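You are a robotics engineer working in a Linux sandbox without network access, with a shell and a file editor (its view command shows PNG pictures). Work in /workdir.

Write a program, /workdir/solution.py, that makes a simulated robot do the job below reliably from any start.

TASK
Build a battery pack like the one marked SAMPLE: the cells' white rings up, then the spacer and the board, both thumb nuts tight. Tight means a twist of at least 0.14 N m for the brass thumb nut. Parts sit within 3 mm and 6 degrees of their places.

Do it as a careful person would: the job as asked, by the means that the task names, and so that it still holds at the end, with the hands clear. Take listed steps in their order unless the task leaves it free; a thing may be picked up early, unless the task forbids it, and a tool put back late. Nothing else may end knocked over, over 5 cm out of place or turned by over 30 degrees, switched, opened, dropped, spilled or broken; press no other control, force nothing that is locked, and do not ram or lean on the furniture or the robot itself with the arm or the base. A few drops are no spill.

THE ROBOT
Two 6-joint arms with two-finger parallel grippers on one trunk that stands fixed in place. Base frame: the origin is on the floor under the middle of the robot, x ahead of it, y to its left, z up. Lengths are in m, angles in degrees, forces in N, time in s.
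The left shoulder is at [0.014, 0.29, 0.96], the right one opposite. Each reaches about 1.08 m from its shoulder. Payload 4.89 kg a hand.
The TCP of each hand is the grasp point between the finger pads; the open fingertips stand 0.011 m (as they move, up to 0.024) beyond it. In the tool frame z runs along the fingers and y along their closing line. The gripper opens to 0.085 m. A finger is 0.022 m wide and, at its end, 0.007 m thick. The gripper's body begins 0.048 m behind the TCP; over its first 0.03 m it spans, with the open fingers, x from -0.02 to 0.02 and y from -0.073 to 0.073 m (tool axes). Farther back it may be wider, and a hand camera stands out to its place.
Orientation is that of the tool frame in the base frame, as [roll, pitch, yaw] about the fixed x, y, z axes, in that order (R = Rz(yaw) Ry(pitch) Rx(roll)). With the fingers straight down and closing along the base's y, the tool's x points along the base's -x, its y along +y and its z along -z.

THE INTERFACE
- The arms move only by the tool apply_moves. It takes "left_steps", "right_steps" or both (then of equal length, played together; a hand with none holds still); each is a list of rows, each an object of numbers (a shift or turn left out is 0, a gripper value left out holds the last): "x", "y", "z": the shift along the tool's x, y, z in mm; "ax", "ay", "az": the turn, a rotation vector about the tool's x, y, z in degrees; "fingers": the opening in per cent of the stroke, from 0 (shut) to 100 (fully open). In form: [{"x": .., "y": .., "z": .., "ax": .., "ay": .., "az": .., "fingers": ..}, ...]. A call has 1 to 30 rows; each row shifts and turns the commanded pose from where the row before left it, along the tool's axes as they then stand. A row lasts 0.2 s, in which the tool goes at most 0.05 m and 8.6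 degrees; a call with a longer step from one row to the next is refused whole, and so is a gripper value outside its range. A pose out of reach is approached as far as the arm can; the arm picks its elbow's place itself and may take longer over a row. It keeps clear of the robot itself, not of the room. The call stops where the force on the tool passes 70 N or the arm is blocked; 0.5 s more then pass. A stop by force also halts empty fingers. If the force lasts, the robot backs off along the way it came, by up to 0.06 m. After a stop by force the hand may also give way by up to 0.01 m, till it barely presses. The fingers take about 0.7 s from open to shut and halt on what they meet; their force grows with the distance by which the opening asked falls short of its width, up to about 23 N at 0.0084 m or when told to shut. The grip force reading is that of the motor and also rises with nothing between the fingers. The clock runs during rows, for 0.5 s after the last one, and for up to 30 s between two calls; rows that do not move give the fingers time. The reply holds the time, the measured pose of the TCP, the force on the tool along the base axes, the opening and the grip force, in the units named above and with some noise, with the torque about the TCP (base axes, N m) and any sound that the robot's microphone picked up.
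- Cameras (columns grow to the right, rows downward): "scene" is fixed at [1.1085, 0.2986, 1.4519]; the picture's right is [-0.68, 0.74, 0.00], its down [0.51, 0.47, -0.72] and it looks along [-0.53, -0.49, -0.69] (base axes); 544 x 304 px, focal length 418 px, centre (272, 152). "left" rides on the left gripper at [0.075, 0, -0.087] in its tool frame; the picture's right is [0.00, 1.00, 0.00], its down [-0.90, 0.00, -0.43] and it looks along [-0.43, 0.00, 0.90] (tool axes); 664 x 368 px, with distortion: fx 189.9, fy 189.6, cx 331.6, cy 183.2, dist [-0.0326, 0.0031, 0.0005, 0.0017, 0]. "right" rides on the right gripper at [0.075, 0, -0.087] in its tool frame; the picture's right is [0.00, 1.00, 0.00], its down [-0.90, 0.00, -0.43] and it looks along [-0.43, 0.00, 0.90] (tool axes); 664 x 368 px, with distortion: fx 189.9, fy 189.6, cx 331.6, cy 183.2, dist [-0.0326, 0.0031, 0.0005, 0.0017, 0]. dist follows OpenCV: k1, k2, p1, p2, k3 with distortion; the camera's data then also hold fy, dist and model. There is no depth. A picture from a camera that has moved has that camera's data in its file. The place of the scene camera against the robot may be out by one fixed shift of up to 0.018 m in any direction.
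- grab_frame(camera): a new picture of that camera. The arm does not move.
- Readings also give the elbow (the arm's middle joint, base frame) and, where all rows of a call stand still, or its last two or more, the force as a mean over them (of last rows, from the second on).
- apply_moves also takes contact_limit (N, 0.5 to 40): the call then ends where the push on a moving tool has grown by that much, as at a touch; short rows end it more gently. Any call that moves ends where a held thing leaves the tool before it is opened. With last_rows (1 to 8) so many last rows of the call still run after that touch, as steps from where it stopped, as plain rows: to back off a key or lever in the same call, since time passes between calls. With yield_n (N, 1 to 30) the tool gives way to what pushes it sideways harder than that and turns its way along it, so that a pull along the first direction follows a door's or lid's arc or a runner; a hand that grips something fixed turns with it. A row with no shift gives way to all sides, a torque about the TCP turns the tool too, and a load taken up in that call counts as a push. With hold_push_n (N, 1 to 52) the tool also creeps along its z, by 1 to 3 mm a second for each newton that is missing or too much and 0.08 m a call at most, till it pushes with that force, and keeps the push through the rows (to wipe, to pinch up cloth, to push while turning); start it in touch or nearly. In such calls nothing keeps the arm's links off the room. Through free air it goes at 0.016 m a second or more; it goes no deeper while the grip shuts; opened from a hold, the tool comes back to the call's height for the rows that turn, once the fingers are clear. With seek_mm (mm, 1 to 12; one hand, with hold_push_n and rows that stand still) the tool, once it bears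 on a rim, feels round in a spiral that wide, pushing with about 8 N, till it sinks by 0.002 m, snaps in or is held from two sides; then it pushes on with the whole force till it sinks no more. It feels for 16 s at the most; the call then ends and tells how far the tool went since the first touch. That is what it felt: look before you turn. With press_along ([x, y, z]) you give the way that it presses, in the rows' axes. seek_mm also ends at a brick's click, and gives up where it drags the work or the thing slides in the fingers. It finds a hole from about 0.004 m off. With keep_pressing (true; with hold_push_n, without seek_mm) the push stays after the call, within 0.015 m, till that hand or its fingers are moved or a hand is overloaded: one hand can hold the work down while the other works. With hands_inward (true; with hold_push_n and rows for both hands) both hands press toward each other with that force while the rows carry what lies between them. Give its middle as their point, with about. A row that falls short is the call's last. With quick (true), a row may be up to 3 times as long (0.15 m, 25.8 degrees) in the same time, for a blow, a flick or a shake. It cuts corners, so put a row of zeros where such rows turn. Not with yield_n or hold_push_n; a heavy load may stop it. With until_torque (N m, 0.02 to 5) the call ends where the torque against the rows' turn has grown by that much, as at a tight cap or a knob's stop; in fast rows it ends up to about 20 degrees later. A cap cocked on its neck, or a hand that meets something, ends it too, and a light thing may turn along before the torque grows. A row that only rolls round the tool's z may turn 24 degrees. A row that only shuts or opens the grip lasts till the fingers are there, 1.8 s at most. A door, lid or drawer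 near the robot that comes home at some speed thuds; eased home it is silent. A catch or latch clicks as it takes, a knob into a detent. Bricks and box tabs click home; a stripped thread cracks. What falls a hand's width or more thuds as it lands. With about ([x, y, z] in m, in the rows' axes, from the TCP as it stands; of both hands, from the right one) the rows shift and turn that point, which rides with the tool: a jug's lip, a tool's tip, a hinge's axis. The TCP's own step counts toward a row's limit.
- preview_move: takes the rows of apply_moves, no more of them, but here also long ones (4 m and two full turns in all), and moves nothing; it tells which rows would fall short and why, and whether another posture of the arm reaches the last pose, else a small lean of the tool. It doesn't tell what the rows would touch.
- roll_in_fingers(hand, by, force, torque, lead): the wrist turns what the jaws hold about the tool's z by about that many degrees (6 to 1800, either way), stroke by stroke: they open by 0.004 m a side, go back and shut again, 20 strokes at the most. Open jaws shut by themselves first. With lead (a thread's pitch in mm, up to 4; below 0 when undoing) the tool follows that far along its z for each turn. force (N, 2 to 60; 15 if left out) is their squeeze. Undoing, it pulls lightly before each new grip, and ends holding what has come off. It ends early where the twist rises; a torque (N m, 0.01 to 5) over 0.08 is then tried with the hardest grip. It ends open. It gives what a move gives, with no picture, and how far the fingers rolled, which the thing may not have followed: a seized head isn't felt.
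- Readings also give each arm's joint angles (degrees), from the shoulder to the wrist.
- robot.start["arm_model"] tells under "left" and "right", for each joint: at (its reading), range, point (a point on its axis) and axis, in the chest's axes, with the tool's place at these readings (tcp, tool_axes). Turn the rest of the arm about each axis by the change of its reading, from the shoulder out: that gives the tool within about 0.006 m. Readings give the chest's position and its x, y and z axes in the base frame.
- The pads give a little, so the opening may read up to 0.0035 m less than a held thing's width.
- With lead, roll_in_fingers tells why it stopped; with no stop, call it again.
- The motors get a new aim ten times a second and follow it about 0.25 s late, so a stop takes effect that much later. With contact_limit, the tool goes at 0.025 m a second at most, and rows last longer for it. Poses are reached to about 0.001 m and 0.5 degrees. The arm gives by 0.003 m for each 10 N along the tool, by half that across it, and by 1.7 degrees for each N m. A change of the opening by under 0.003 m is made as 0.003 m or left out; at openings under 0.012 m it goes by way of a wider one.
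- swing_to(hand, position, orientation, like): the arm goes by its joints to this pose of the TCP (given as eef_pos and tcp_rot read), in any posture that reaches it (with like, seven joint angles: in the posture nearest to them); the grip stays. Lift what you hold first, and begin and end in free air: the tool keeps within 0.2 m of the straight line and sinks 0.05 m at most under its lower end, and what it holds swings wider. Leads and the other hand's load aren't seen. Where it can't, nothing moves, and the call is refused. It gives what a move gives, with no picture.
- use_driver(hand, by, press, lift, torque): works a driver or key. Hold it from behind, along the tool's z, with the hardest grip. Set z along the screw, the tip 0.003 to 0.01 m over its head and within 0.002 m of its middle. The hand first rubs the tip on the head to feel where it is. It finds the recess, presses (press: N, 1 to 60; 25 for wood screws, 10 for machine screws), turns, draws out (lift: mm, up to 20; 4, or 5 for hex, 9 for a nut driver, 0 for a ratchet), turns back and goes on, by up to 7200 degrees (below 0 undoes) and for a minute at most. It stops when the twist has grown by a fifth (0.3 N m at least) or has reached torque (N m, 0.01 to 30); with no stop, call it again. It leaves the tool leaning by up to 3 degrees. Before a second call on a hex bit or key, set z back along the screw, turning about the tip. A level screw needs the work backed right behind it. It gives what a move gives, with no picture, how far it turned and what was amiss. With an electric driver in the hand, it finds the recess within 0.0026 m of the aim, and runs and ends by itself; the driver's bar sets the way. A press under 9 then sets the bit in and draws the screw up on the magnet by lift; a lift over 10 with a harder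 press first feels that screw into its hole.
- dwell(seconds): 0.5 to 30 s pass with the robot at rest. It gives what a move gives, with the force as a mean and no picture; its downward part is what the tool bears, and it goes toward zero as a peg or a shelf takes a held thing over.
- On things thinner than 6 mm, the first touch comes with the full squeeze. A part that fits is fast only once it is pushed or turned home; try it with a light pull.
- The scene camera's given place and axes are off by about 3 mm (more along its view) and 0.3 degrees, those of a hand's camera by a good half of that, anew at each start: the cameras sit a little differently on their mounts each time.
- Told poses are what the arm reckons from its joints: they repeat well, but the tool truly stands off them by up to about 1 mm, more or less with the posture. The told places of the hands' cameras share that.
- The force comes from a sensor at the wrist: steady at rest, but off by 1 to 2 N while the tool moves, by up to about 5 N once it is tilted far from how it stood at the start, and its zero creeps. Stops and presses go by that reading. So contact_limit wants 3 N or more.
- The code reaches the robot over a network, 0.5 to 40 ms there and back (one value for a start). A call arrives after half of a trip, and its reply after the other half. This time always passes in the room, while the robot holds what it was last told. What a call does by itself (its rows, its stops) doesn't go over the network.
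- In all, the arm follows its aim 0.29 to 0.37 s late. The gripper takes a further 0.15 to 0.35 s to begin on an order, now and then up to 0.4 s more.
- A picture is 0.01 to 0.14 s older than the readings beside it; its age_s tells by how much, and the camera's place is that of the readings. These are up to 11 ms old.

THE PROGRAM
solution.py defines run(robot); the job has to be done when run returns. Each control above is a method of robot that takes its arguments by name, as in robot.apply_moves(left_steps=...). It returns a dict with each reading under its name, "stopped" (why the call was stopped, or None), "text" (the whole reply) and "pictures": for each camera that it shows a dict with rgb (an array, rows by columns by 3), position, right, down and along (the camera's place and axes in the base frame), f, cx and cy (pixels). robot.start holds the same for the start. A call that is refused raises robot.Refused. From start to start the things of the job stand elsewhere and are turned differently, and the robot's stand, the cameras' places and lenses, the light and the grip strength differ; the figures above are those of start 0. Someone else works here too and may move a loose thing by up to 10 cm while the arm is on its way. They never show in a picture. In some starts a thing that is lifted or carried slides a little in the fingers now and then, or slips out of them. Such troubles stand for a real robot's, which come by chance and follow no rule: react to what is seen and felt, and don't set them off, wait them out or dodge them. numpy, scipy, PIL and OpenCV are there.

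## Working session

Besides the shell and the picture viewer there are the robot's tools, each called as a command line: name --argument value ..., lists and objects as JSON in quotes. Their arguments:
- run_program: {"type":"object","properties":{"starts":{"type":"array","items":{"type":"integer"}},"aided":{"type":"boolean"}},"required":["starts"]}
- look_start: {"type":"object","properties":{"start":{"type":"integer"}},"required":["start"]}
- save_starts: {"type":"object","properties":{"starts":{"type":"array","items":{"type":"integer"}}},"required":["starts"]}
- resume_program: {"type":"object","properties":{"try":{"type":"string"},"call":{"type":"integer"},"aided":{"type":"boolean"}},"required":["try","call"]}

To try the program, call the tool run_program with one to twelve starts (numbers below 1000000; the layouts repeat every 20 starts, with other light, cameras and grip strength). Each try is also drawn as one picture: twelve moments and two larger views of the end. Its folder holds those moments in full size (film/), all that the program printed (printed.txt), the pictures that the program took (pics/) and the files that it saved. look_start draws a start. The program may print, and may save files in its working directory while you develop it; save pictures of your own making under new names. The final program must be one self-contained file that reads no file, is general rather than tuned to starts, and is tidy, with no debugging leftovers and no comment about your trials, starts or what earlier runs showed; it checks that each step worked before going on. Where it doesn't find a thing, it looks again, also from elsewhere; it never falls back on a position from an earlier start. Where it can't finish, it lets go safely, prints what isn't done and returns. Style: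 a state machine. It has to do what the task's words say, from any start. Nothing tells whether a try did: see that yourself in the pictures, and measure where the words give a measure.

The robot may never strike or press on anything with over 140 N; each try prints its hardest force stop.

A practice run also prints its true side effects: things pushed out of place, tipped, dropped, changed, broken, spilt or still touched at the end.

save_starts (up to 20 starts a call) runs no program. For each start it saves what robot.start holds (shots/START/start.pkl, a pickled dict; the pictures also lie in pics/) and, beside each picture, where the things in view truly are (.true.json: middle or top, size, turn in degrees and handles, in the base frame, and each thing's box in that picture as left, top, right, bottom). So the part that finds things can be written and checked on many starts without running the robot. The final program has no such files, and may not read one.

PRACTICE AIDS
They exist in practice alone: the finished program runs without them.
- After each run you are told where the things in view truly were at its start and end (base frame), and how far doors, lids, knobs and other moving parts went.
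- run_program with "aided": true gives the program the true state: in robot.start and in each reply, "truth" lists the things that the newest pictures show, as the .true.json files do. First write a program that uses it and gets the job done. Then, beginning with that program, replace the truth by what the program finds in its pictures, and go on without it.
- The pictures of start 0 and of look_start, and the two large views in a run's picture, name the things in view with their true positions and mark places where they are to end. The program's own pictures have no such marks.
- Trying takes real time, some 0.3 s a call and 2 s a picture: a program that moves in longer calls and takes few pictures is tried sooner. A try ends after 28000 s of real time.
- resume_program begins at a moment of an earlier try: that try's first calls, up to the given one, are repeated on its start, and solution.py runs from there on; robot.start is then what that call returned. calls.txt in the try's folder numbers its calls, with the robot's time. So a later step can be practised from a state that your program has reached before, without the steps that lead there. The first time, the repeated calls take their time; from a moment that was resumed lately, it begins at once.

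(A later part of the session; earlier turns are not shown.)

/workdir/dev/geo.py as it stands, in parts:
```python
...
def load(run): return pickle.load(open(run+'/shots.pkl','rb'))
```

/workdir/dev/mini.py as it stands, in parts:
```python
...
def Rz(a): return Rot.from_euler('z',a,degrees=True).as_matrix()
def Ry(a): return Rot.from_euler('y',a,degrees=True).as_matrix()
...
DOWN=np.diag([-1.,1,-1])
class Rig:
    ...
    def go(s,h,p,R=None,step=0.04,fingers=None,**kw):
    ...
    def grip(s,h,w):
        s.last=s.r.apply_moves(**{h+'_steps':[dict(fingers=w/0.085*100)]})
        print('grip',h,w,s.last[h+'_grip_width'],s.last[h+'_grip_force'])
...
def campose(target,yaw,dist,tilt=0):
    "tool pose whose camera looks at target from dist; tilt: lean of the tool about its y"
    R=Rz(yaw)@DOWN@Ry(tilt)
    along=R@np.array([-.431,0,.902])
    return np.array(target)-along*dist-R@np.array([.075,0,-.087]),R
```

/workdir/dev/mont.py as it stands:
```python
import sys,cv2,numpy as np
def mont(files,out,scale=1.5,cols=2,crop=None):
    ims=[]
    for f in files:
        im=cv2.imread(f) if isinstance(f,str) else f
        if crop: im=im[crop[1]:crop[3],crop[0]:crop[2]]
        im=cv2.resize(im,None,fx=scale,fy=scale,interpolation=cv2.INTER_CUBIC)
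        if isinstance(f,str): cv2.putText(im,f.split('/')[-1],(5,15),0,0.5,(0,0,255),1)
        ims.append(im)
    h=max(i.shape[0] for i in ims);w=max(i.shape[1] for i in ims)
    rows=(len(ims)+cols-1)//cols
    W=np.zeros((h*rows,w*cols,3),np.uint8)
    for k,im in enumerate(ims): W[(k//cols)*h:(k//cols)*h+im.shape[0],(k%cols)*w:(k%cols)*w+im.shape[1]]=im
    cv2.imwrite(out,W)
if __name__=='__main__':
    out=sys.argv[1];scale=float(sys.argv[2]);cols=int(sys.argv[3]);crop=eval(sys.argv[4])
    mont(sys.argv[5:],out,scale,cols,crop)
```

View /workdir/v/a.png

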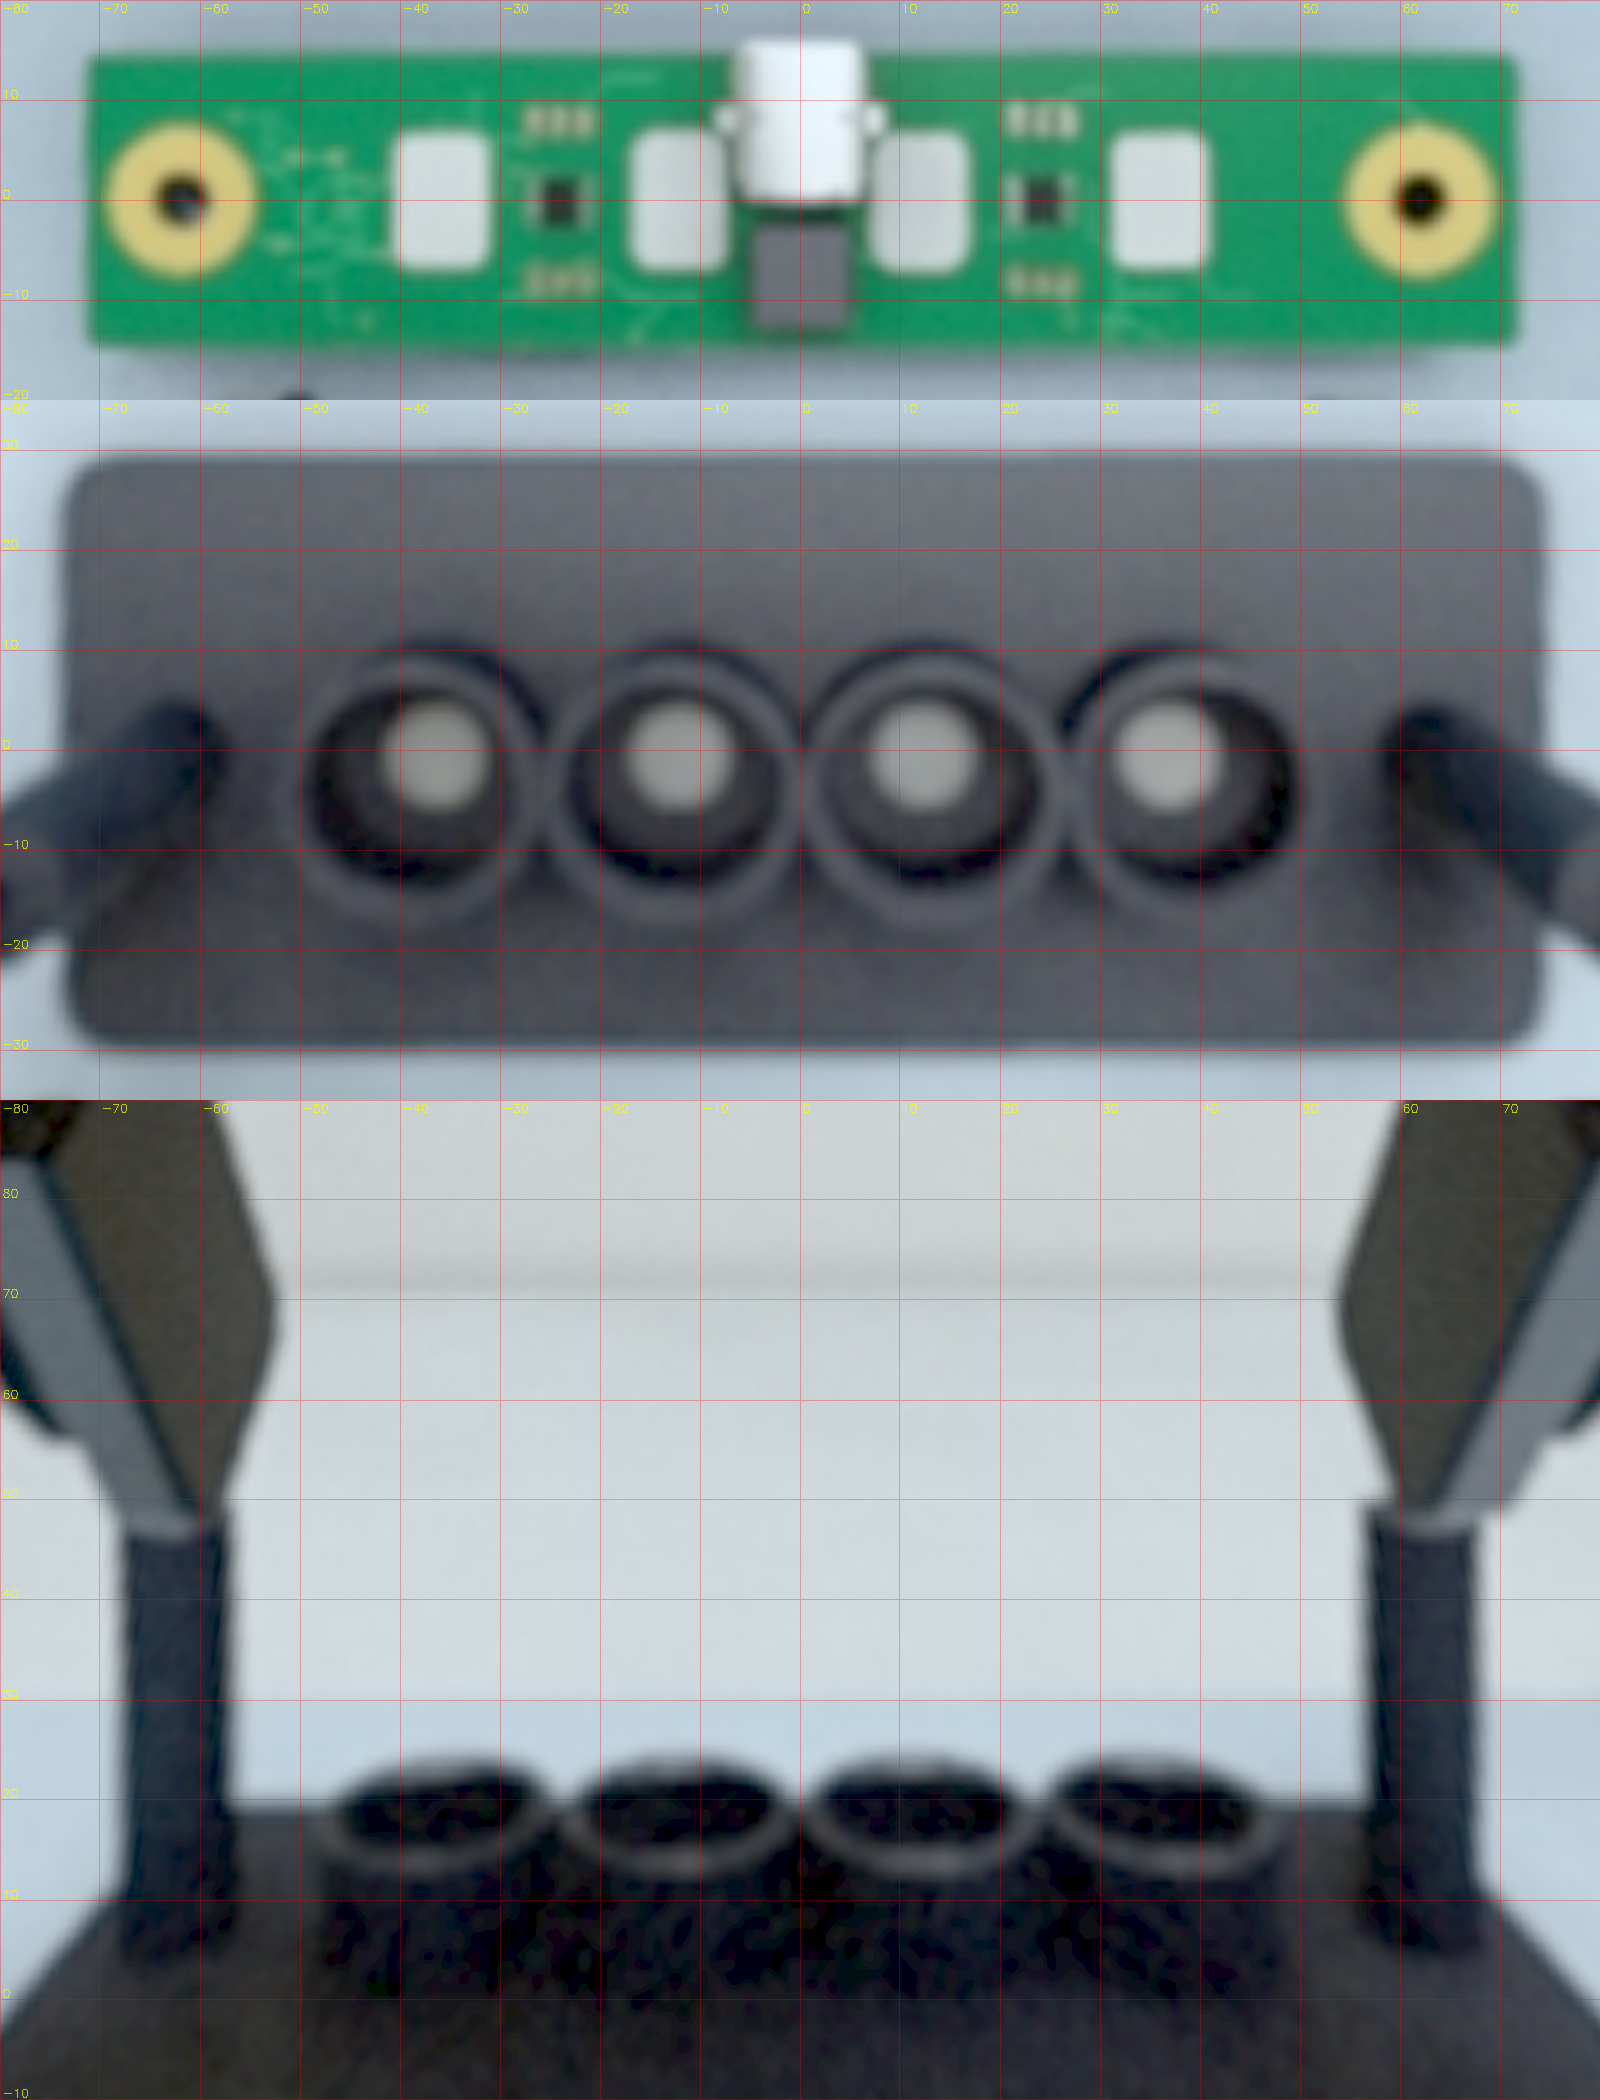

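```bash
cd /workdir; mkdir -p src; cat > src/a_head.py <<'E'
"""Build the battery pack: four cells, spacer, protection board and two thumb nuts."""
import itertools

import cv2
import numpy as np
from scipy.spatial.transform import Rotation

MM = 0.001
EX, EY, EZ = np.eye(3)


# ---------------------------------------------------------------- poses (4 x 4 matrices)

def unit(v):
    return v / np.maximum(np.linalg.norm(v, axis=-1, keepdims=True), 1e-12)


def pose(at=(0, 0, 0), axes=np.eye(3)):
    m = np.eye(4)
    m[:3, :3], m[:3, 3] = axes, at
    return m


def shift(x=0.0, y=0.0, z=0.0):
    return pose((x, y, z))


def turn(axis, degrees):
    return pose(axes=Rotation.from_rotvec(unit(np.asarray(axis, float)) * degrees, degrees=True).as_matrix())


def twist(v):
    """The pose of a shift (m) and a rotation vector (rad)."""
    return pose(v[:3], Rotation.from_rotvec(v[3:]).as_matrix())


def untwist(m):
    return np.r_[m[:3, 3], Rotation.from_matrix(m[:3, :3]).as_rotvec()]


def inv(m):
    return pose(-m[:3, :3].T @ m[:3, 3], m[:3, :3].T)


def carry(m, points):
    return np.asarray(points) @ m[:3, :3].T + m[:3, 3]


def frame(at, z, x):
    """The pose with this z axis whose x axis lies nearest to x."""
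    z = unit(np.asarray(z, float))
    y = unit(np.cross(z, x))
    return pose(at, np.column_stack([np.cross(y, z), y, z]))


def flat(at, yaw):
    return pose(at) @ turn(EZ, yaw)


def yaw_of(m):
    return np.degrees(np.arctan2(m[1, 0], m[0, 0]))


def angle(a, b):
    return np.degrees(np.arccos(np.clip(unit(a) @ unit(b), -1, 1)))


def tilt_of(m):
    return angle(m[:3, 2], EZ)


def apart(a, b):
    """Distance (m) and angle (degrees) between two poses."""
    v = untwist(inv(a) @ b)
    return np.linalg.norm(v[:3]), np.degrees(np.linalg.norm(v[3:]))


def wrap(degrees, period=360):
    return (degrees + period / 2) % period - period / 2


E
cat > src/b_shapes.py <<'E'
# ---------------------------------------------------------------- shapes

class Prism:
    """An upright box or cylinder in a part's frame, given in mm; tint is the colour that sets it off."""

    def __init__(self, x, y, half, z0, z1, tint=None, corner=0.0, bores=()):
        self.at = np.array([x, y]) * MM
        self.round = np.isscalar(half)
        self.half = np.ones(2) * half * MM
        self.z = np.array([z0, z1]) * MM
        self.tint, self.corner, self.bores = tint, corner * MM, bores

    def span(self, eye, rays):
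        """Where the rays enter and leave the prism; they miss it where they leave before they enter."""
        rays = np.where(np.abs(rays) < 1e-9, 1e-9, rays)
        low = np.r_[self.at - self.half, self.z[0]]
        high = np.r_[self.at + self.half, self.z[1]]
        a, b = (low - eye) / rays, (high - eye) / rays
        enter, leave = np.minimum(a, b).max(-1), np.maximum(a, b).min(-1)
        if self.round:
            off, run = eye[:2] - self.at, rays[..., :2]
            square = (run ** 2).sum(-1)
            middle = -(run @ off) / square
            chord = middle ** 2 - (off @ off - self.half[0] ** 2) / square
            root = np.sign(chord) * np.sqrt(np.abs(chord))
            enter, leave = np.maximum(enter, middle - root), np.minimum(leave, middle + root)
        return enter, leave

    def first_hit(self, eye, rays):
        enter, leave = self.span(eye, rays)
        start = enter
        for bore in self.bores:
            a, b = bore.span(eye, rays)
            start = np.where((a <= enter + 1e-6) & (b > enter), b + 1e-6, start)
        return np.where((start < leave) & (leave > 0), start, np.inf)

    def outline(self, pitch):
        """Points and outward normals around the cross-section."""
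        if self.round:
            a = np.linspace(0, 2 * np.pi, max(16, int(2 * np.pi * self.half[0] / pitch)), endpoint=False)
            normals = np.column_stack([np.cos(a), np.sin(a)])
            return self.at + normals * self.half[0], normals
        points, normals = [], []
        for n in np.array([[1., 0], [-1, 0], [0, 1], [0, -1]]):
            side = np.abs(n[::-1])
            reach = side @ self.half - self.corner - 1.5 * MM
            s = np.linspace(-reach, reach, max(3, int(2 * reach / pitch)))
            points.append(self.at + n * self.half + np.outer(s, side))
            normals.append(np.tile(n, (len(s), 1)))
        return np.vstack(points), np.vstack(normals)

    def edges(self, eye, pitch, heights=None):
        """Points, tangents and outward directions of the edges that may bound the prism, seen from eye."""
        xy, n = self.outline(pitch)
        found = [(np.c_[xy, np.full(len(xy), z)], np.c_[-n[:, 1], n[:, 0], 0 * n[:, 0]], np.c_[n, 0 * n[:, 0]])
                 for z in (self.z if heights is None else heights)]
        off = eye[:2] - self.at
        if heights is None and self.round and np.linalg.norm(off) > 1.5 * self.half[0]:
            zs = np.arange(self.z[0] + 1.5 * MM, self.z[1] - 1.4 * MM, pitch)
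            for side in (1, -1):
                a = np.arctan2(off[1], off[0]) + side * np.arccos(self.half[0] / np.linalg.norm(off))
                out = np.array([np.cos(a), np.sin(a), 0])
                found.append((np.r_[self.at, 0] + out * self.half[0] + np.outer(zs, EZ),
                              np.tile(EZ, (len(zs), 1)), np.tile(out, (len(zs), 1))))
        return [np.vstack(column) for column in zip(*found)]


class Shape:
    """Solid prisms, and marks: flat patches on them that the camera can tell."""

    def __init__(self, solids, marks=(), pitch=2.0):
        self.solids, self.marks, self.pitch = solids, marks, pitch * MM

    def first_hit(self, eye, rays):
        return np.min([solid.first_hit(eye, rays) for solid in self.solids], axis=0)

    def contour(self, eye, pixel):
        """The outline and the marks' borders seen from eye: points, outward directions and tints."""
        found = []
        for prism in self.solids:
            if prism.tint is None:
                continue
            for source, sign in [(prism, 1)] + [(bore, -1) for bore in prism.bores if bore.tint]:
                points, tangents, out = source.edges(eye, self.pitch)
                rays = points - eye
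                across = unit(np.cross(rays, tangents))
                step = across * np.linalg.norm(rays, axis=1, keepdims=True) * pixel
                free = [np.isinf(self.first_hit(eye, rays + step * k)) for k in (0.1, 2, -0.1, -2)]
                ahead, behind = free[0] & free[1] & ~free[2], free[2] & free[3] & ~free[0]
                keep = ahead | behind
                found.append((points[keep], np.where(ahead[:, None], across, -across)[keep], source.tint))
        for mark in self.marks:
            points, tangents, out = mark.edges(eye, self.pitch * 0.7, mark.z[1:])
            rays = points - eye
            across = unit(np.cross(rays, tangents))
            facing = (across * out).sum(1)
            across *= np.sign(facing)[:, None]
            near = 1 - 1.5 * MM / np.linalg.norm(rays, axis=1)
            keep = np.abs(facing) > 0.3
            for k in (-1.2 * MM, 0, 1.2 * MM):
                keep &= self.first_hit(eye, rays + out * k * (mark.z[0] == mark.z[1])) > near
            found.append((points[keep], across[keep], mark.tint))
        return (np.vstack([f[0] for f in found]), np.vstack([f[1] for f in found]),
                np.concatenate([[TINT_NAMES.index(f[2])] * len(f[0]) for f in found]).astype(int))


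# Mixes of red, green and blue that are higher on a surface than around it.
TINTS = {
    "dark": (-0.33, -0.33, -0.33),
    "bright": (0.33, 0.33, 0.33),
    "blue": (-1.0, 0.0, 0.75),
    "green": (-0.8, 0.9, -0.35),
    "tinned": (0.9, 0.0, 0.1),
    "gold": (1.0, 0.0, -0.2),
    "brass": (0.6, 0.25, -0.85),
    "orange": (0.9, -0.2, -0.7),
}
TINT_NAMES = list(TINTS)

E
cat > src/d_vision.py <<'E'
# ---------------------------------------------------------------- pictures and model fitting

class View:
    """One picture of a hand camera, with the pose of the tool and the opening at that time."""

    def __init__(self, camera, picture, opening):
        self.camera, self.opening = camera, opening
        self.raw = picture["rgb"].astype(np.float32)
        self.tool = camera.told_pose(picture) @ inv(camera.told_mount)
        self.rgb = self.raw * camera.balance
        self.rgb /= max(np.percentile(self.rgb[:240:4, ::4].mean(2), 80), 20.0)
        self.smooth = cv2.GaussianBlur(self.rgb, (0, 0), 0.6)

    @property
    def eye(self):
        return self.tool @ self.camera.mount

    def project(self, points):
        return self.camera.project(carry(inv(self.eye), points))

    def sees(self, points, margin=3):
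        """Which points lie in the picture and are not behind the hand."""
        local = carry(inv(self.eye), points)
        uv = self.camera.project(local)
        rows, columns = self.raw.shape[:2]
        inside = ((local[..., 2] > 0.02) & (np.abs(local[..., :2]).max(-1) < 2.3 * local[..., 2])
                  & (uv > margin).all(-1) & (uv < (columns - 1 - margin, rows - 1 - margin)).all(-1))
        lens = self.camera.mount[:3, 3]
        return inside & (hand_shape(self.opening).first_hit(lens, carry(inv(self.tool), points) - lens) > 1)

    def colours(self, uv):
        grid = np.asarray(uv, np.float32)
        grid = grid if grid.ndim == 3 else grid[:, None]
        return cv2.remap(self.smooth, grid[..., 0], grid[..., 1], cv2.INTER_CUBIC,
                         borderMode=cv2.BORDER_REPLICATE).reshape(np.shape(uv)[:-1] + (3,))


class Camera:
    """A hand camera: its lens, its white balance and its place on the tool."""

    def __init__(self, picture, tool):
        self.focal = np.array([picture["f"], picture.get("fy", picture["f"])])
        self.centre = np.array([picture["cx"], picture["cy"]])
        self.distortion = np.array(picture.get("dist", np.zeros(5)), float)
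        self.told_mount = inv(tool) @ self.told_pose(picture)
        self.mount = self.told_mount.copy()
        self.balance = np.ones(3, np.float32)

    @staticmethod
    def told_pose(picture):
        axes = np.column_stack([picture["right"], picture["down"], picture["along"]])
        return pose(picture["position"], Rotation.from_matrix(axes).as_matrix())

    def project(self, local):
        depth = np.maximum(local[..., 2], 1e-3)
        x, y = local[..., 0] / depth, local[..., 1] / depth
        k1, k2, p1, p2, k3 = self.distortion
        r = x * x + y * y
        gain = 1 + r * (k1 + r * (k2 + r * k3))
        bent = np.stack([x * gain + 2 * p1 * x * y + p2 * (r + 2 * x * x),
                         y * gain + p1 * (r + 2 * y * y) + 2 * p2 * x * y], -1)
        return bent * self.focal + self.centre


def find_edges(view, shape, where, reach, cover=()):
    """Search the picture across the shape's contour, up to reach pixels either way.

    Gives the contour's points in view, their pixels on the picture's edges, the normals, the tints and
    which of them were found. cover lists (shape, pose) of things that may stand in the way."""
    eye = view.eye[:3, 3]
    points, out, tints = shape.contour(carry(inv(where), eye), 1 / view.camera.focal[0])
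    world, outward = carry(where, points), out @ where[:3, :3].T
    margin = outward * np.linalg.norm(world - eye, axis=1, keepdims=True) * 2 / view.camera.focal[0]
    keep = view.sees(world + margin) & view.sees(world - margin)
    for other, place in cover:
        local = carry(inv(place), eye)
        for side in (margin, -margin):
            keep &= other.first_hit(local, carry(inv(place), world + side) - local) > 1
    points, world, outward, tints = points[keep], world[keep], outward[keep], tints[keep]
    if len(points) == 0:
        return points, np.zeros((0, 2)), np.zeros((0, 2)), tints, np.zeros(0, bool)
    uv = view.project(world)
    tangent = unit(view.project(world + unit(np.cross(world - eye, outward)) * 0.2 * MM) - uv)
    normal = np.column_stack([-tangent[:, 1], tangent[:, 0]])
    normal *= np.sign(((view.project(world + outward * 0.2 * MM) - uv) * normal).sum(1))[:, None]
    steps = np.arange(-reach - 1.5, reach + 1.51, 0.5)
    line = uv[:, None] + steps[None, :, None] * normal[:, None]
    colours = sum(view.colours(line + tangent[:, None] * k) for k in (-1, 0, 1)) / 3
    profile = (colours * np.array(list(TINTS.values()))[tints][:, None]).sum(2)
    fall = profile[:, :-4] - profile[:, 4:]
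    steps = steps[2:-2]
    peak = (fall[:, 1:-1] >= fall[:, :-2]) & (fall[:, 1:-1] > fall[:, 2:])
    best = np.argmax(peak * fall[:, 1:-1] * np.exp(-0.3 * (steps[1:-1] / reach) ** 2), axis=1) + 1
    row = np.arange(len(best))
    a, b, c = fall[row, best - 1], fall[row, best], fall[row, best + 1]
    found = peak[row, best - 1] & (b > 0.05)
    offset = steps[best] + 0.25 * (a - c) / np.minimum(a - 2 * b + c, -1e-9) * found
    return points, uv + normal * offset[:, None], normal, tints, found


class Fit:
    """A fitted pose, with the share of the contour that the pictures bear out and its count of points."""

    def __init__(self, where, share, count):
        self.pose, self.share, self.count = where, share, count


def fit(shape, views, guess, slack, reaches=(6, 4, 3, 2, 1.5), cover=(), mount_slack=None, prior=None):
    """Fit the shape's pose to the views.

    slack: how far the pose may stand from prior (or guess), as three mm and three degrees in the shape's axes.
    With mount_slack (mm, degrees) the camera's place on the tool is fitted as well."""
    prior = guess if prior is None else prior
    camera = views[0].camera
    sigma = np.r_[np.array(slack[:3]) * MM, np.radians(slack[3:]), np.full(len(TINTS), 0.25)]
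    state = np.r_[untwist(inv(prior) @ guess), np.zeros(len(TINTS))]
    if mount_slack:
        sigma = np.r_[sigma, np.full(3, mount_slack[0] * MM), np.full(3, np.radians(mount_slack[1]))]
        state = np.r_[state, untwist(inv(camera.told_mount) @ camera.mount)]

    def misses(x, edges):
        where = prior @ twist(x[:6])
        if mount_slack:
            camera.mount = camera.told_mount @ twist(x[-6:])
        return np.concatenate([((view.project(carry(where, points)) - uv) * normal).sum(1) + x[6:][tints]
                               for view, (points, uv, normal, tints, _) in zip(views, edges)])

    for reach in reaches:
        edges = [find_edges(view, shape, prior @ twist(state[:6]), reach, cover) for view in views]
        found = np.concatenate([e[4] for e in edges])
        if found.sum() < 8:
            return Fit(guess, 0.0, 0)
        miss = misses(state, edges)
        slopes = np.column_stack([(misses(state + step, edges) - miss) / 1e-5 for step in np.eye(len(state)) * 1e-5])
        change = np.zeros(len(state))
        for scale in np.geomspace(reach, max(0.25 * reach, 0.35), 6):
            weight = found / (1 + ((miss + slopes @ change) / scale) ** 2) ** 2 / (0.25 * reach + 0.6) ** 2
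            normal = (slopes.T * weight) @ slopes + np.diag(sigma ** -2)
            change = -np.linalg.solve(normal, (slopes.T * weight) @ miss + state / sigma ** 2)
        state = state + change
        miss = misses(state, edges)
    good = found & (np.abs(miss) < 0.8)
    return Fit(prior @ twist(state[:6]), good.mean(), int(good.sum()))


E
cat > src/c_parts.py <<'E'
CUPS = (-36, -12, 12, 36)
STUDS = (-62, 62)


def make_base(t=6, dz=6.5, dr=5.3, pr=5.5, ph=48, hx=74, hy=30, cz=18, cr=12.2, ci=9.8):
    return Shape(
        [Prism(0, 0, (hx, hy), 0, t, "dark", corner=5)]
        + [Prism(x, 0, cr, t, cz, "dark", bores=[Prism(x, 0, ci, t, cz + 1)]) for x in CUPS]
        + [Prism(x, 0, pr, t, ph, "dark") for x in STUDS]
        + [Prism(x, 0, 2.5, ph, 84) for x in STUDS],
        [Prism(x, 0, dr, dz, dz, "bright") for x in CUPS])


def make_spacer(t=8, hx=74, hy=15, hr=10.2, br=8, bh=23, sr=3.3):
    return Shape(
        [Prism(0, 0, (hx, hy), 0, t, "blue", corner=1, bores=[Prism(x, 0, hr, -1, t + 1, "blue") for x in CUPS])]
        + [Prism(x, 0, br, t, bh, "blue") for x in STUDS],
        [Prism(x, 0, sr, bh, bh, "dark") for x in STUDS])


def make_board(t=2, hx=72, hy=15, gr=7.5, hr=2.8, px=5, py=7):
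    return Shape(
        [Prism(0, 0, (hx, hy), 0, t, "green"), Prism(0, 0, (7, 16), t, 8)],
        [Prism(x, 0, gr, t, t, "gold") for x in STUDS] + [Prism(x, 0, hr, t, t, "dark") for x in STUDS]
        + [Prism(x, 0, (px, py), t, t, "tinned", corner=0.5) for x in (-36, 36)])


def make_nut(r=10.8, h=12, hr=2.7):
    return Shape([Prism(0, 0, r, -h / 2, h / 2, "brass")], [Prism(0, 0, hr, h / 2, h / 2, "dark")], pitch=1.2)


def make_cell(r=9.2, lo=-32.5, hi=24.5):
    return Shape([Prism(0, 0, r, lo, hi, "orange"), Prism(0, 0, r, hi, 32.5)], [Prism(0, 0, r, hi - 1, hi, "orange")], pitch=1.5)


def fingertip(opening):
    """How far the fingertips stand beyond the TCP."""
    return np.interp(opening, (0.018, 0.03, 0.045, 0.06, 0.075, 0.085), (24.3, 23.6, 22.0, 19.3, 15.0, 11.0)) * MM


def hand_shape(opening):
    """What the hand hides from its camera, in the tool frame."""
    half, tip = opening / MM / 2, fingertip(opening) / MM
    inner = min(half, 11)
    return Shape([Prism(0, side * (half + 5.5), (11.5, 6), tip - 40, tip + 0.5) for side in (1, -1)]
                 + [Prism(0, side * (inner + 75) / 2, (20, (75 - inner) / 2), -80, tip - 35) for side in (1, -1)]
                 + [Prism(0, 0, (22, 45), -80, -46)])


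E
cat > dev/lib.py <<'E'
import glob,pickle,sys
exec(''.join(open(f).read() for f in sorted(glob.glob('/workdir/src/[a-d]_*.py'))))
def tool_of(d,h): return pose(d[h+'_eef_pos'],Rotation.from_euler('xyz',d[h+'_tcp_rot'],degrees=True).as_matrix())
def show(view,shape,where,scale=4,reach=1.5,cover=(),size=None):
    pts,uv,n,t,f=find_edges(view,shape,where,reach,cover)
    p=view.project(carry(where,pts))
    im=cv2.resize(np.clip(view.raw/255,0,1)[...,::-1]**0.7*255,None,fx=scale,fy=scale,interpolation=cv2.INTER_CUBIC).clip(0,255).astype(np.uint8)
    for a,b,ok in zip(p,uv,f):
        good=ok and np.linalg.norm(a-b)<0.9
        cv2.circle(im,tuple(((a+.5)*scale).astype(int).tolist()),1,(0,255,0) if good else (0,0,255),-1)
    if size:
        c=(p.min(0)+p.max(0))/2 if len(p) else view.project(where[:3,3])
        x0=int(np.clip(c[0]*scale-size[0]/2,0,im.shape[1]-size[0]));y0=int(np.clip(c[1]*scale-size[1]/2,0,im.shape[0]-size[1]))
        im=im[y0:y0+size[1],x0:x0+size[0]]
    return im
def pp(m): return f"{np.round(m[:3,3]*1000,2)} rpy {np.round(Rotation.from_matrix(m[:3,:3]).as_euler('xyz',degrees=True),2)}"
E
cat > dev/shapefit.py <<'E'
import sys; sys.path.insert(0,'dev')
from lib import *
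from mont import mont
import inspect
from scipy.optimize import least_squares
S=pickle.load(open('runs/004_start14/shots.pkl','rb')); st=pickle.load(open('shots/14/start.pkl','rb'))
cams={h:Camera(st['pictures'][h],tool_of(st,h)) for h in('left','right')}
V=[View(cams[h],r['pictures'][h],r['w']) for t,h,r in S]
cam=cams['right']; cam.mount=cam.told_mount@twist(np.r_[-2.02e-3,.22e-3,4.58e-3,np.radians([-.076,.225,.068])])
f=fit(make_board(),V[:10],flat([.703,-.208,.758],90),(5,5,5,3,3,3),mount_slack=(5,.3)); print('board',pp(f.pose),f.share,f.count,pp(inv(cam.told_mount)@cam.mount))
def shapefit(make,views,T,names,slack=(5,5,5,5,5,5)):
    kw={k:float(v.default) for k,v in inspect.signature(make).parameters.items()}
    def cost(kw):
        sh=make(**kw); c=0;n=0
        for v in views:
            pts,uv,nr,t,fo=find_edges(v,sh,T,2); r=((v.project(carry(T,pts))-uv)*nr).sum(1)
            c+=np.sum(np.where(fo,r**2/(r**2+.25),1)); n+=len(r)
        return c/n
    for it in range(4):
        f=fit(make(**kw),views,T,slack); T=f.pose
        for k in names:
            ds=np.array([-1,-.5,-.2,0,.2,.5,1])*(1,.7,.4,.25)[it]
            cs=[cost({**kw,k:kw[k]+d}) for d in ds]; kw[k]=round(kw[k]+ds[np.argmin(cs)],2)
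    print(make.__name__,{k:float(v) for k,v in kw.items()},pp(T),f.share,f.count)
    return make(**kw),T
if __name__=='__main__':
    ims=[]
    sh,T=shapefit(make_board,V[:10],f.pose,['t','hx','hy','gr','hr','px','py']); ims+=[show(v,sh,T,3,size=(780,400)) for v in (V[0],V[4])]
    sh,T=shapefit(make_base,V[15:24],flat([.748,-.018,.748],90),['t','dz','dr','pr','ph','hx','hy','cz']); ims+=[show(v,sh,T,3,size=(780,400)) for v in (V[16],V[17])]
    T=flat([.628,-.272,.767],-97)@turn(EY,8)@shift(z=-.0115); T=fit(make_spacer(),V[10:15],T,(9,9,9,9,9,9),reaches=(10,8,6,6,4,3)).pose
    sh,T=shapefit(make_spacer,V[10:15],T,['t','hx','hy','hr','br','bh','sr']); ims+=[show(v,sh,T,3,size=(780,400)) for v in (V[11],V[13])]
    sh,T=shapefit(make_nut,V[24:28],flat([.554,-.034,.746],0),['r','h','hr'],(5,5,5,.1,.1,.1)); ims+=[show(v,sh,T,8,size=(780,400)) for v in (V[24],V[26])]
    mont(ims,'v/a.png',1,2)
E
time python3 dev/shapefit.py
```

```text
board [ 702.88 -208.04  758.31] rpy [ 0.32 -0.12 90.08] 0.9432197728790915 2824 [-2.12  0.26  4.54] rpy [-0.07  0.27  0.01]
make_board {'t': 1.23, 'hx': 71.73, 'hy': 14.66, 'gr': 7.27, 'hr': 2.52, 'px': 4.72, 'py': 6.75} [ 702.87 -208.06  759.02] rpy [ 0.4  -0.15 90.08] 0.9573350836888743 2917
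make_base {'t': 3.65, 'dz': 4.85, 'dr': 4.58, 'pr': 5.47, 'ph': 47.15, 'hx': 73.68, 'hy': 29.73, 'cz': 17.15, 'cr': 12.2, 'ci': 9.8} [747.99 -17.81 750.27] rpy [ 0.15 -0.15 90.11] 0.9579175704989153 2208
make_spacer {'t': 7.92, 'hx': 71.9, 'hy': 15.0, 'hr': 9.06, 'br': 7.16, 'bh': 23.35, 'sr': 2.8} [ 628.14 -270.03  755.48] rpy [  2.37   8.01 -96.47] 0.9119496855345912 1015
make_nut {'r': 10.3, 'h': 12.28, 'hr': 2.61} [553.91 -34.35 747.08] rpy [-0.01 -0.01  0.  ] 0.6867816091954023 239
real	1m28.266s
user	1m27.103s
sys	0m0.928s
```

View /workdir/v/a.png

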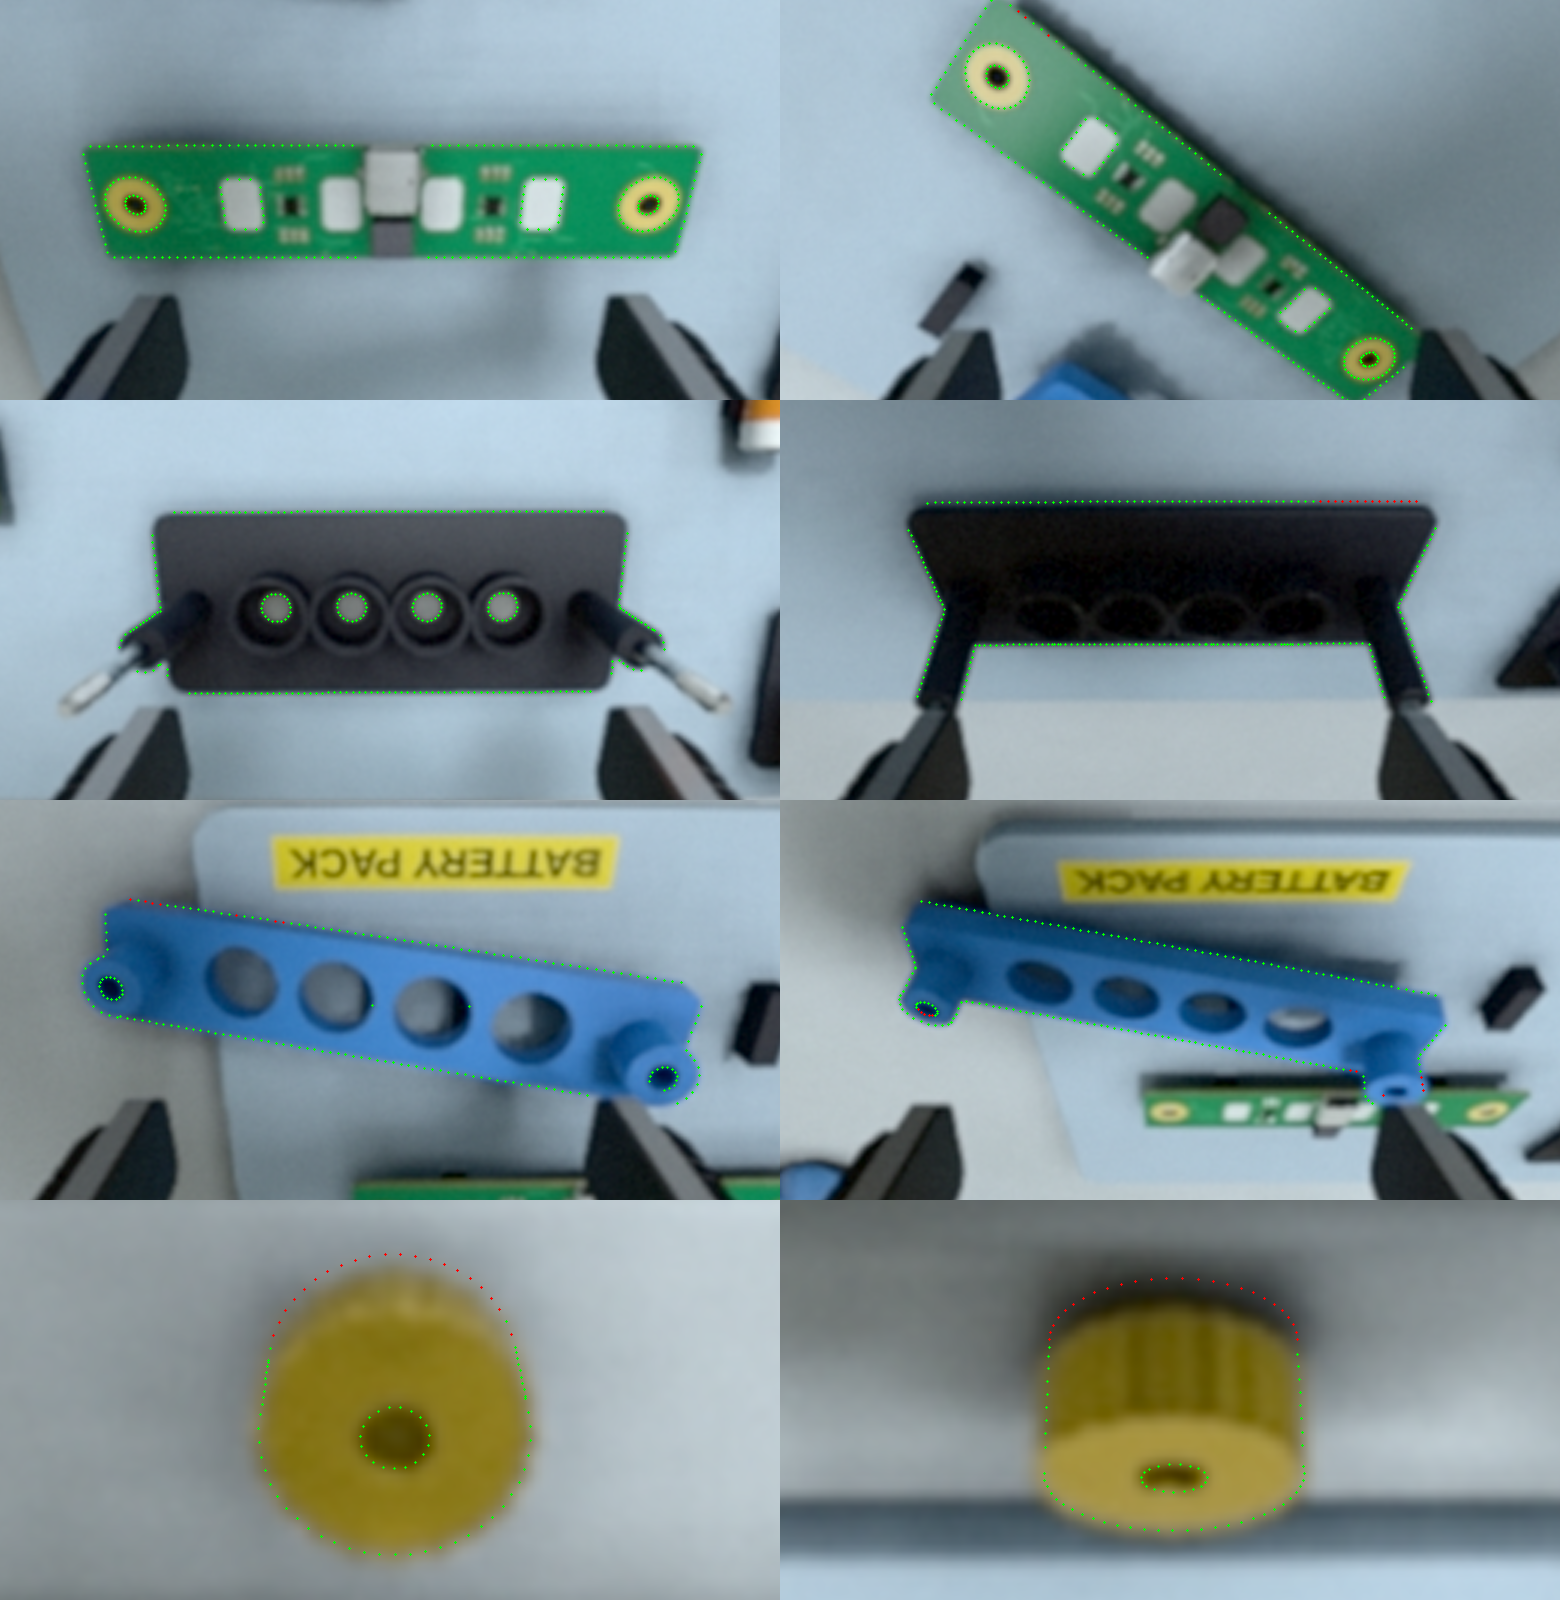

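```bash
cd /workdir; python3 - <<'E'
import re
s=open('src/b_shapes.py').read()
s=s.replace("""            for source, sign in [(prism, 1)] + [(bore, -1) for bore in prism.bores if bore.tint]:
                points, tangents, out = source.edges(eye, self.pitch)
""","""            for source in [prism] + [bore for bore in prism.bores if bore.tint]:
                points, tangents, _ = source.edges(eye, self.pitch, None if source is prism else prism.z)
""")
open('src/b_shapes.py','w').write(s)
E
cat dev/mini.py > solution.py; cat >> solution.py <<'E'
def run(robot):
    g=Rig(robot)
    T=robot.start['truth']
    def find(n): return [np.array(t['centre']) for t in T if t['name']==n]
    def snap(h,tag):
        g.last=robot.apply_moves(**{h+'_steps':[{},{}]}); g.snap(h,tag); g.shots[-1][2]['pose']=g.pose(h); g.shots[-1][2]['w']=g.last[h+'_grip_width']; g.shots[-1][2]['all']={k:v for k,v in g.last.items() if k!='pictures'}
    def look(h,tag,t,yaw,d,tilt=0):
        p,R=campose(t,yaw,d,tilt); g.go(h,p,R); snap(h,tag)
    h='left'
    b=find('brass thumb nut')[0]
    g.go(h,b+[0,0,0.15],DOWN)
    for yaw,d,tilt in [(0,.14,0),(0,.14,25),(0,.15,-30),(-90,.14,0),(-90,.15,-30),(-160,.14,0),(-90,.2,0),(0,.2,0),(90,.14,0),(90,.15,-25)]: look(h,'nut',b,yaw,d,tilt)
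    g.go(h,b+[0,0,0.15],DOWN)
    b=find('sample battery pack')[0]
    g.go(h,b+[-0.1,0,0.15],DOWN)
    for yaw,d,tilt in [(0,.2,0),(0,.2,-25),(0,.2,-45),(0,.25,-55)]: look(h,'sample',b+[0,0,.03],yaw,d,tilt)
    g.go(h,[.55,.15,1.05],DOWN)
    g.go('right',[.55,-.1,.92],DOWN)
    g.go(h,[.55,.08,1.02],Rz(-90)@DOWN@Ry(-64)); snap(h,'hand')
    g.grip('right',.018); snap(h,'hand')
    g.go('right',[.55,-.1,.92],Rz(90)@DOWN); snap(h,'hand')
    g.grip('right',.085); snap(h,'hand')
    g.go('right',[.55,-.1,.92],Rz(-90)@DOWN); g.grip('right',.03); snap(h,'hand')
    pickle.dump(g.shots,open('shots.pkl','wb'))
E
```

```text
(no output)
```

run_program --starts '[9]' --aided true

```text
start 9: the program ran to its end; ended at 76 s after 63 calls; force stops 0; side effects: none; picture: runs/005_start9/film.png
truly, at the start (base frame, m): pack base middle [0.716, -0.064, 0.79], turned -110.0 degrees; pack cell middle [0.675, 0.191, 0.761], turned 88.0 degrees; pack cell middle [0.674, 0.141, 0.761], turned 88.0 degrees; pack cell middle [0.673, 0.091, 0.761], turned 88.0 degrees; pack cell middle [0.671, 0.041, 0.761], turned 88.0 degrees; cell spacer middle [0.632, -0.259, 0.769], turned -92.0 degrees; protection board middle [0.697, -0.261, 0.762], turned -92.0 degrees; brass thumb nut middle [0.576, 0.06, 0.75], turned -94.0 degrees; brass thumb nut middle [0.588, -0.321, 0.754], turned 121.0 degrees; sample battery pack middle [0.784, 0.126, 0.79], turned -92.0 degrees; pack work board middle [0.703, -0.071, 0.749], turned -92.0 degrees
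truly, at the end (base frame, m): pack base middle [0.716, -0.064, 0.79], turned -110.0 degrees; pack cell middle [0.675, 0.191, 0.761], turned 88.0 degrees; pack cell middle [0.674, 0.141, 0.761], turned 88.0 degrees; pack cell middle [0.673, 0.091, 0.761], turned 88.0 degrees; pack cell middle [0.671, 0.041, 0.761], turned 88.0 degrees; cell spacer middle [0.632, -0.259, 0.769], turned -92.0 degrees; protection board middle [0.697, -0.261, 0.762], turned -92.0 degrees; brass thumb nut middle [0.576, 0.06, 0.75], turned -94.0 degrees; brass thumb nut middle [0.588, -0.321, 0.754], turned 121.0 degrees; pack work board middle [0.703, -0.071, 0.749], turned -92.0 degrees; sample battery pack middle [0.784, 0.126, 0.79], turned -92.0 degrees
, -66.0] t 13.0
go left [0.576  0.0752 0.797 ] err [-0.1  0.1  0.4] [-0.25 -0.1   0.26] F [0.8, 0.0, -0.8] q [9.7, 32.0, 0.0, 113.7, 151.5, 60.5, -79.0] t 15.5
go left [0.5622 0.055  0.7893] err [ 0.6 -0.9 -0.2] [-0.   0.1  0.3] F [0.6, 0.8, -0.2] q [23.6, 33.7, 0.0, 102.5, 136.2, 90.1, -136.6] t 19.3
go left [0.576  0.0712 0.8434] err [ 0.2  0.4 -0.7] [ 0.  -0.  -0.3] F [0.7, -0.1, -0.7] q [21.6, 28.7, 0.0, 100.5, 129.2, 90.0, -68.1] t 22.9
go left [0.5648 0.06   0.8434] err [ 0.3 -0.1  0.8] [-0.2 -0.   0.2] F [0.3, 0.1, -0.3] q [23.1, 28.4, 0.0, 100.7, 129.1, 90.2, 22.9] t 27.0
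go left [0.576  0.0747 0.7893] err [-0.6 -0.4 -0.4] [-0.3  0.2 -0.2] F [0.0, 0.2, 0.4] q [21.3, 33.6, 0.0, 102.5, 136.0, 89.8, 111.4] t 31.2
go left [0.576  0.049  0.7981] err [ 0.4 -0.2  0.5] [ 0.07 -0.3  -0.27] F [0.3, 0.2, -0.4] q [31.6, 41.2, 0.0, 86.4, 113.7, 111.4, 124.4] t 33.7
go left [0.576 0.06  0.9  ] err [-0.2  0.4  0. ] [ 0.2 -0.  -0.2] F [0.5, 0.5, -0.5] q [22.5, 24.9, 0.0, 96.4, 121.3, 89.8, 22.7] t 37.9
go left [0.684 0.126 0.94 ] err [ 0.4  0.4 -0.7] [ 0.2  0.1 -0.2] F [0.0, -0.1, -0.3] q [13.9, 30.1, 0.0, 81.7, 111.8, 89.8, 14.2] t 39.4
go left [0.7728 0.126  0.9134] err [ 0.  -0.5  0.2] [-0.2 -0.   0.2] F [-0.4, 0.2, -0.2] q [12.5, 42.4, 0.0, 65.2, 107.5, 90.2, 12.3] t 40.6
go left [0.7344 0.126  0.8999] err [ 0.5 -0.4  0.7] [ 0.04 -0.2   0.09] F [0.2, 0.1, -0.5] q [15.2, 32.5, 0.0, 95.3, 152.2, 96.4, 13.7] t 43.2
go left [0.71   0.126  0.8781] err [-0.3  0.1 -0.4] [-0.24  0.2  -0.14] F [-0.5, 1.1, 0.0] q [17.8, 36.1, 0.0, 109.2, 188.6, 102.7, 13.0] t 45.5
go left [0.6518 0.126  0.8726] err [ 0.   0.9 -0. ] [ 0.45 -0.3   0.17] F [0.0, 0.9, -0.7] q [20.7, 38.3, 0.0, 119.6, 211.5, 106.4, 11.9] t 47.7
go left [0.55 0.15 1.05] err [ 0.9  0.2 -0.5] [ 0.3  0.2 -0. ] F [0.4, 0.5, -0.2] q [14.8, 8.4, 0.0, 94.7, 103.0, 89.7, 14.8] t 51.8
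go right [ 0.55 -0.1   0.92] err [-0.5  0.5  0.1] [ 0.1 -0.1  0.1] F [0.0, 0.2, 0.6] q [20.0, 18.3, 0.0, 102.7, 121.0, 90.2, 20.1] t 54.0
go left [0.55 0.08 1.02] err [ 0.1 -0.7  0.5] [-0.05 -0.1   0.22] F [1.2, 1.4, -0.8] q [-1.3, 11.1, 0.0, 117.8, 126.6, 26.0, -92.9] t 58.3
grip right 0.018 0.0183 0.1
go right [ 0.55 -0.1   0.92] err [-0.2  0.   0.1] [-0.  -0.1 -0.2] F [0.3, -0.7, 0.8] q [19.9, 18.3, 0.0, 102.7, 120.9, 89.9, -70.3] t 65.3
grip right 0.085 0.0853 0.1
go right [ 0.55 -0.1   0.92] err [-1.   0.8  0.1] [-0.17 -0.13 74.5 ] F [-0.6, -0.5, 0.2] q [20.1, 18.3, 0.0, 102.6, 120.8, 90.2, -175.4] t 72.8
grip right 0.03 0.0299 0.0
```

```bash
cd /workdir; P=runs/005_start9/pics; L=($(ls $P/*left.png)); python3 dev/mont.py v/a.png 4 5 "(292,143,372,223)" ${L[@]:1:10}; python3 dev/mont.py v/b.png 1.2 2 "(0,0,664,368)" ${L[@]:13:6}
```

```text
(no output)
```

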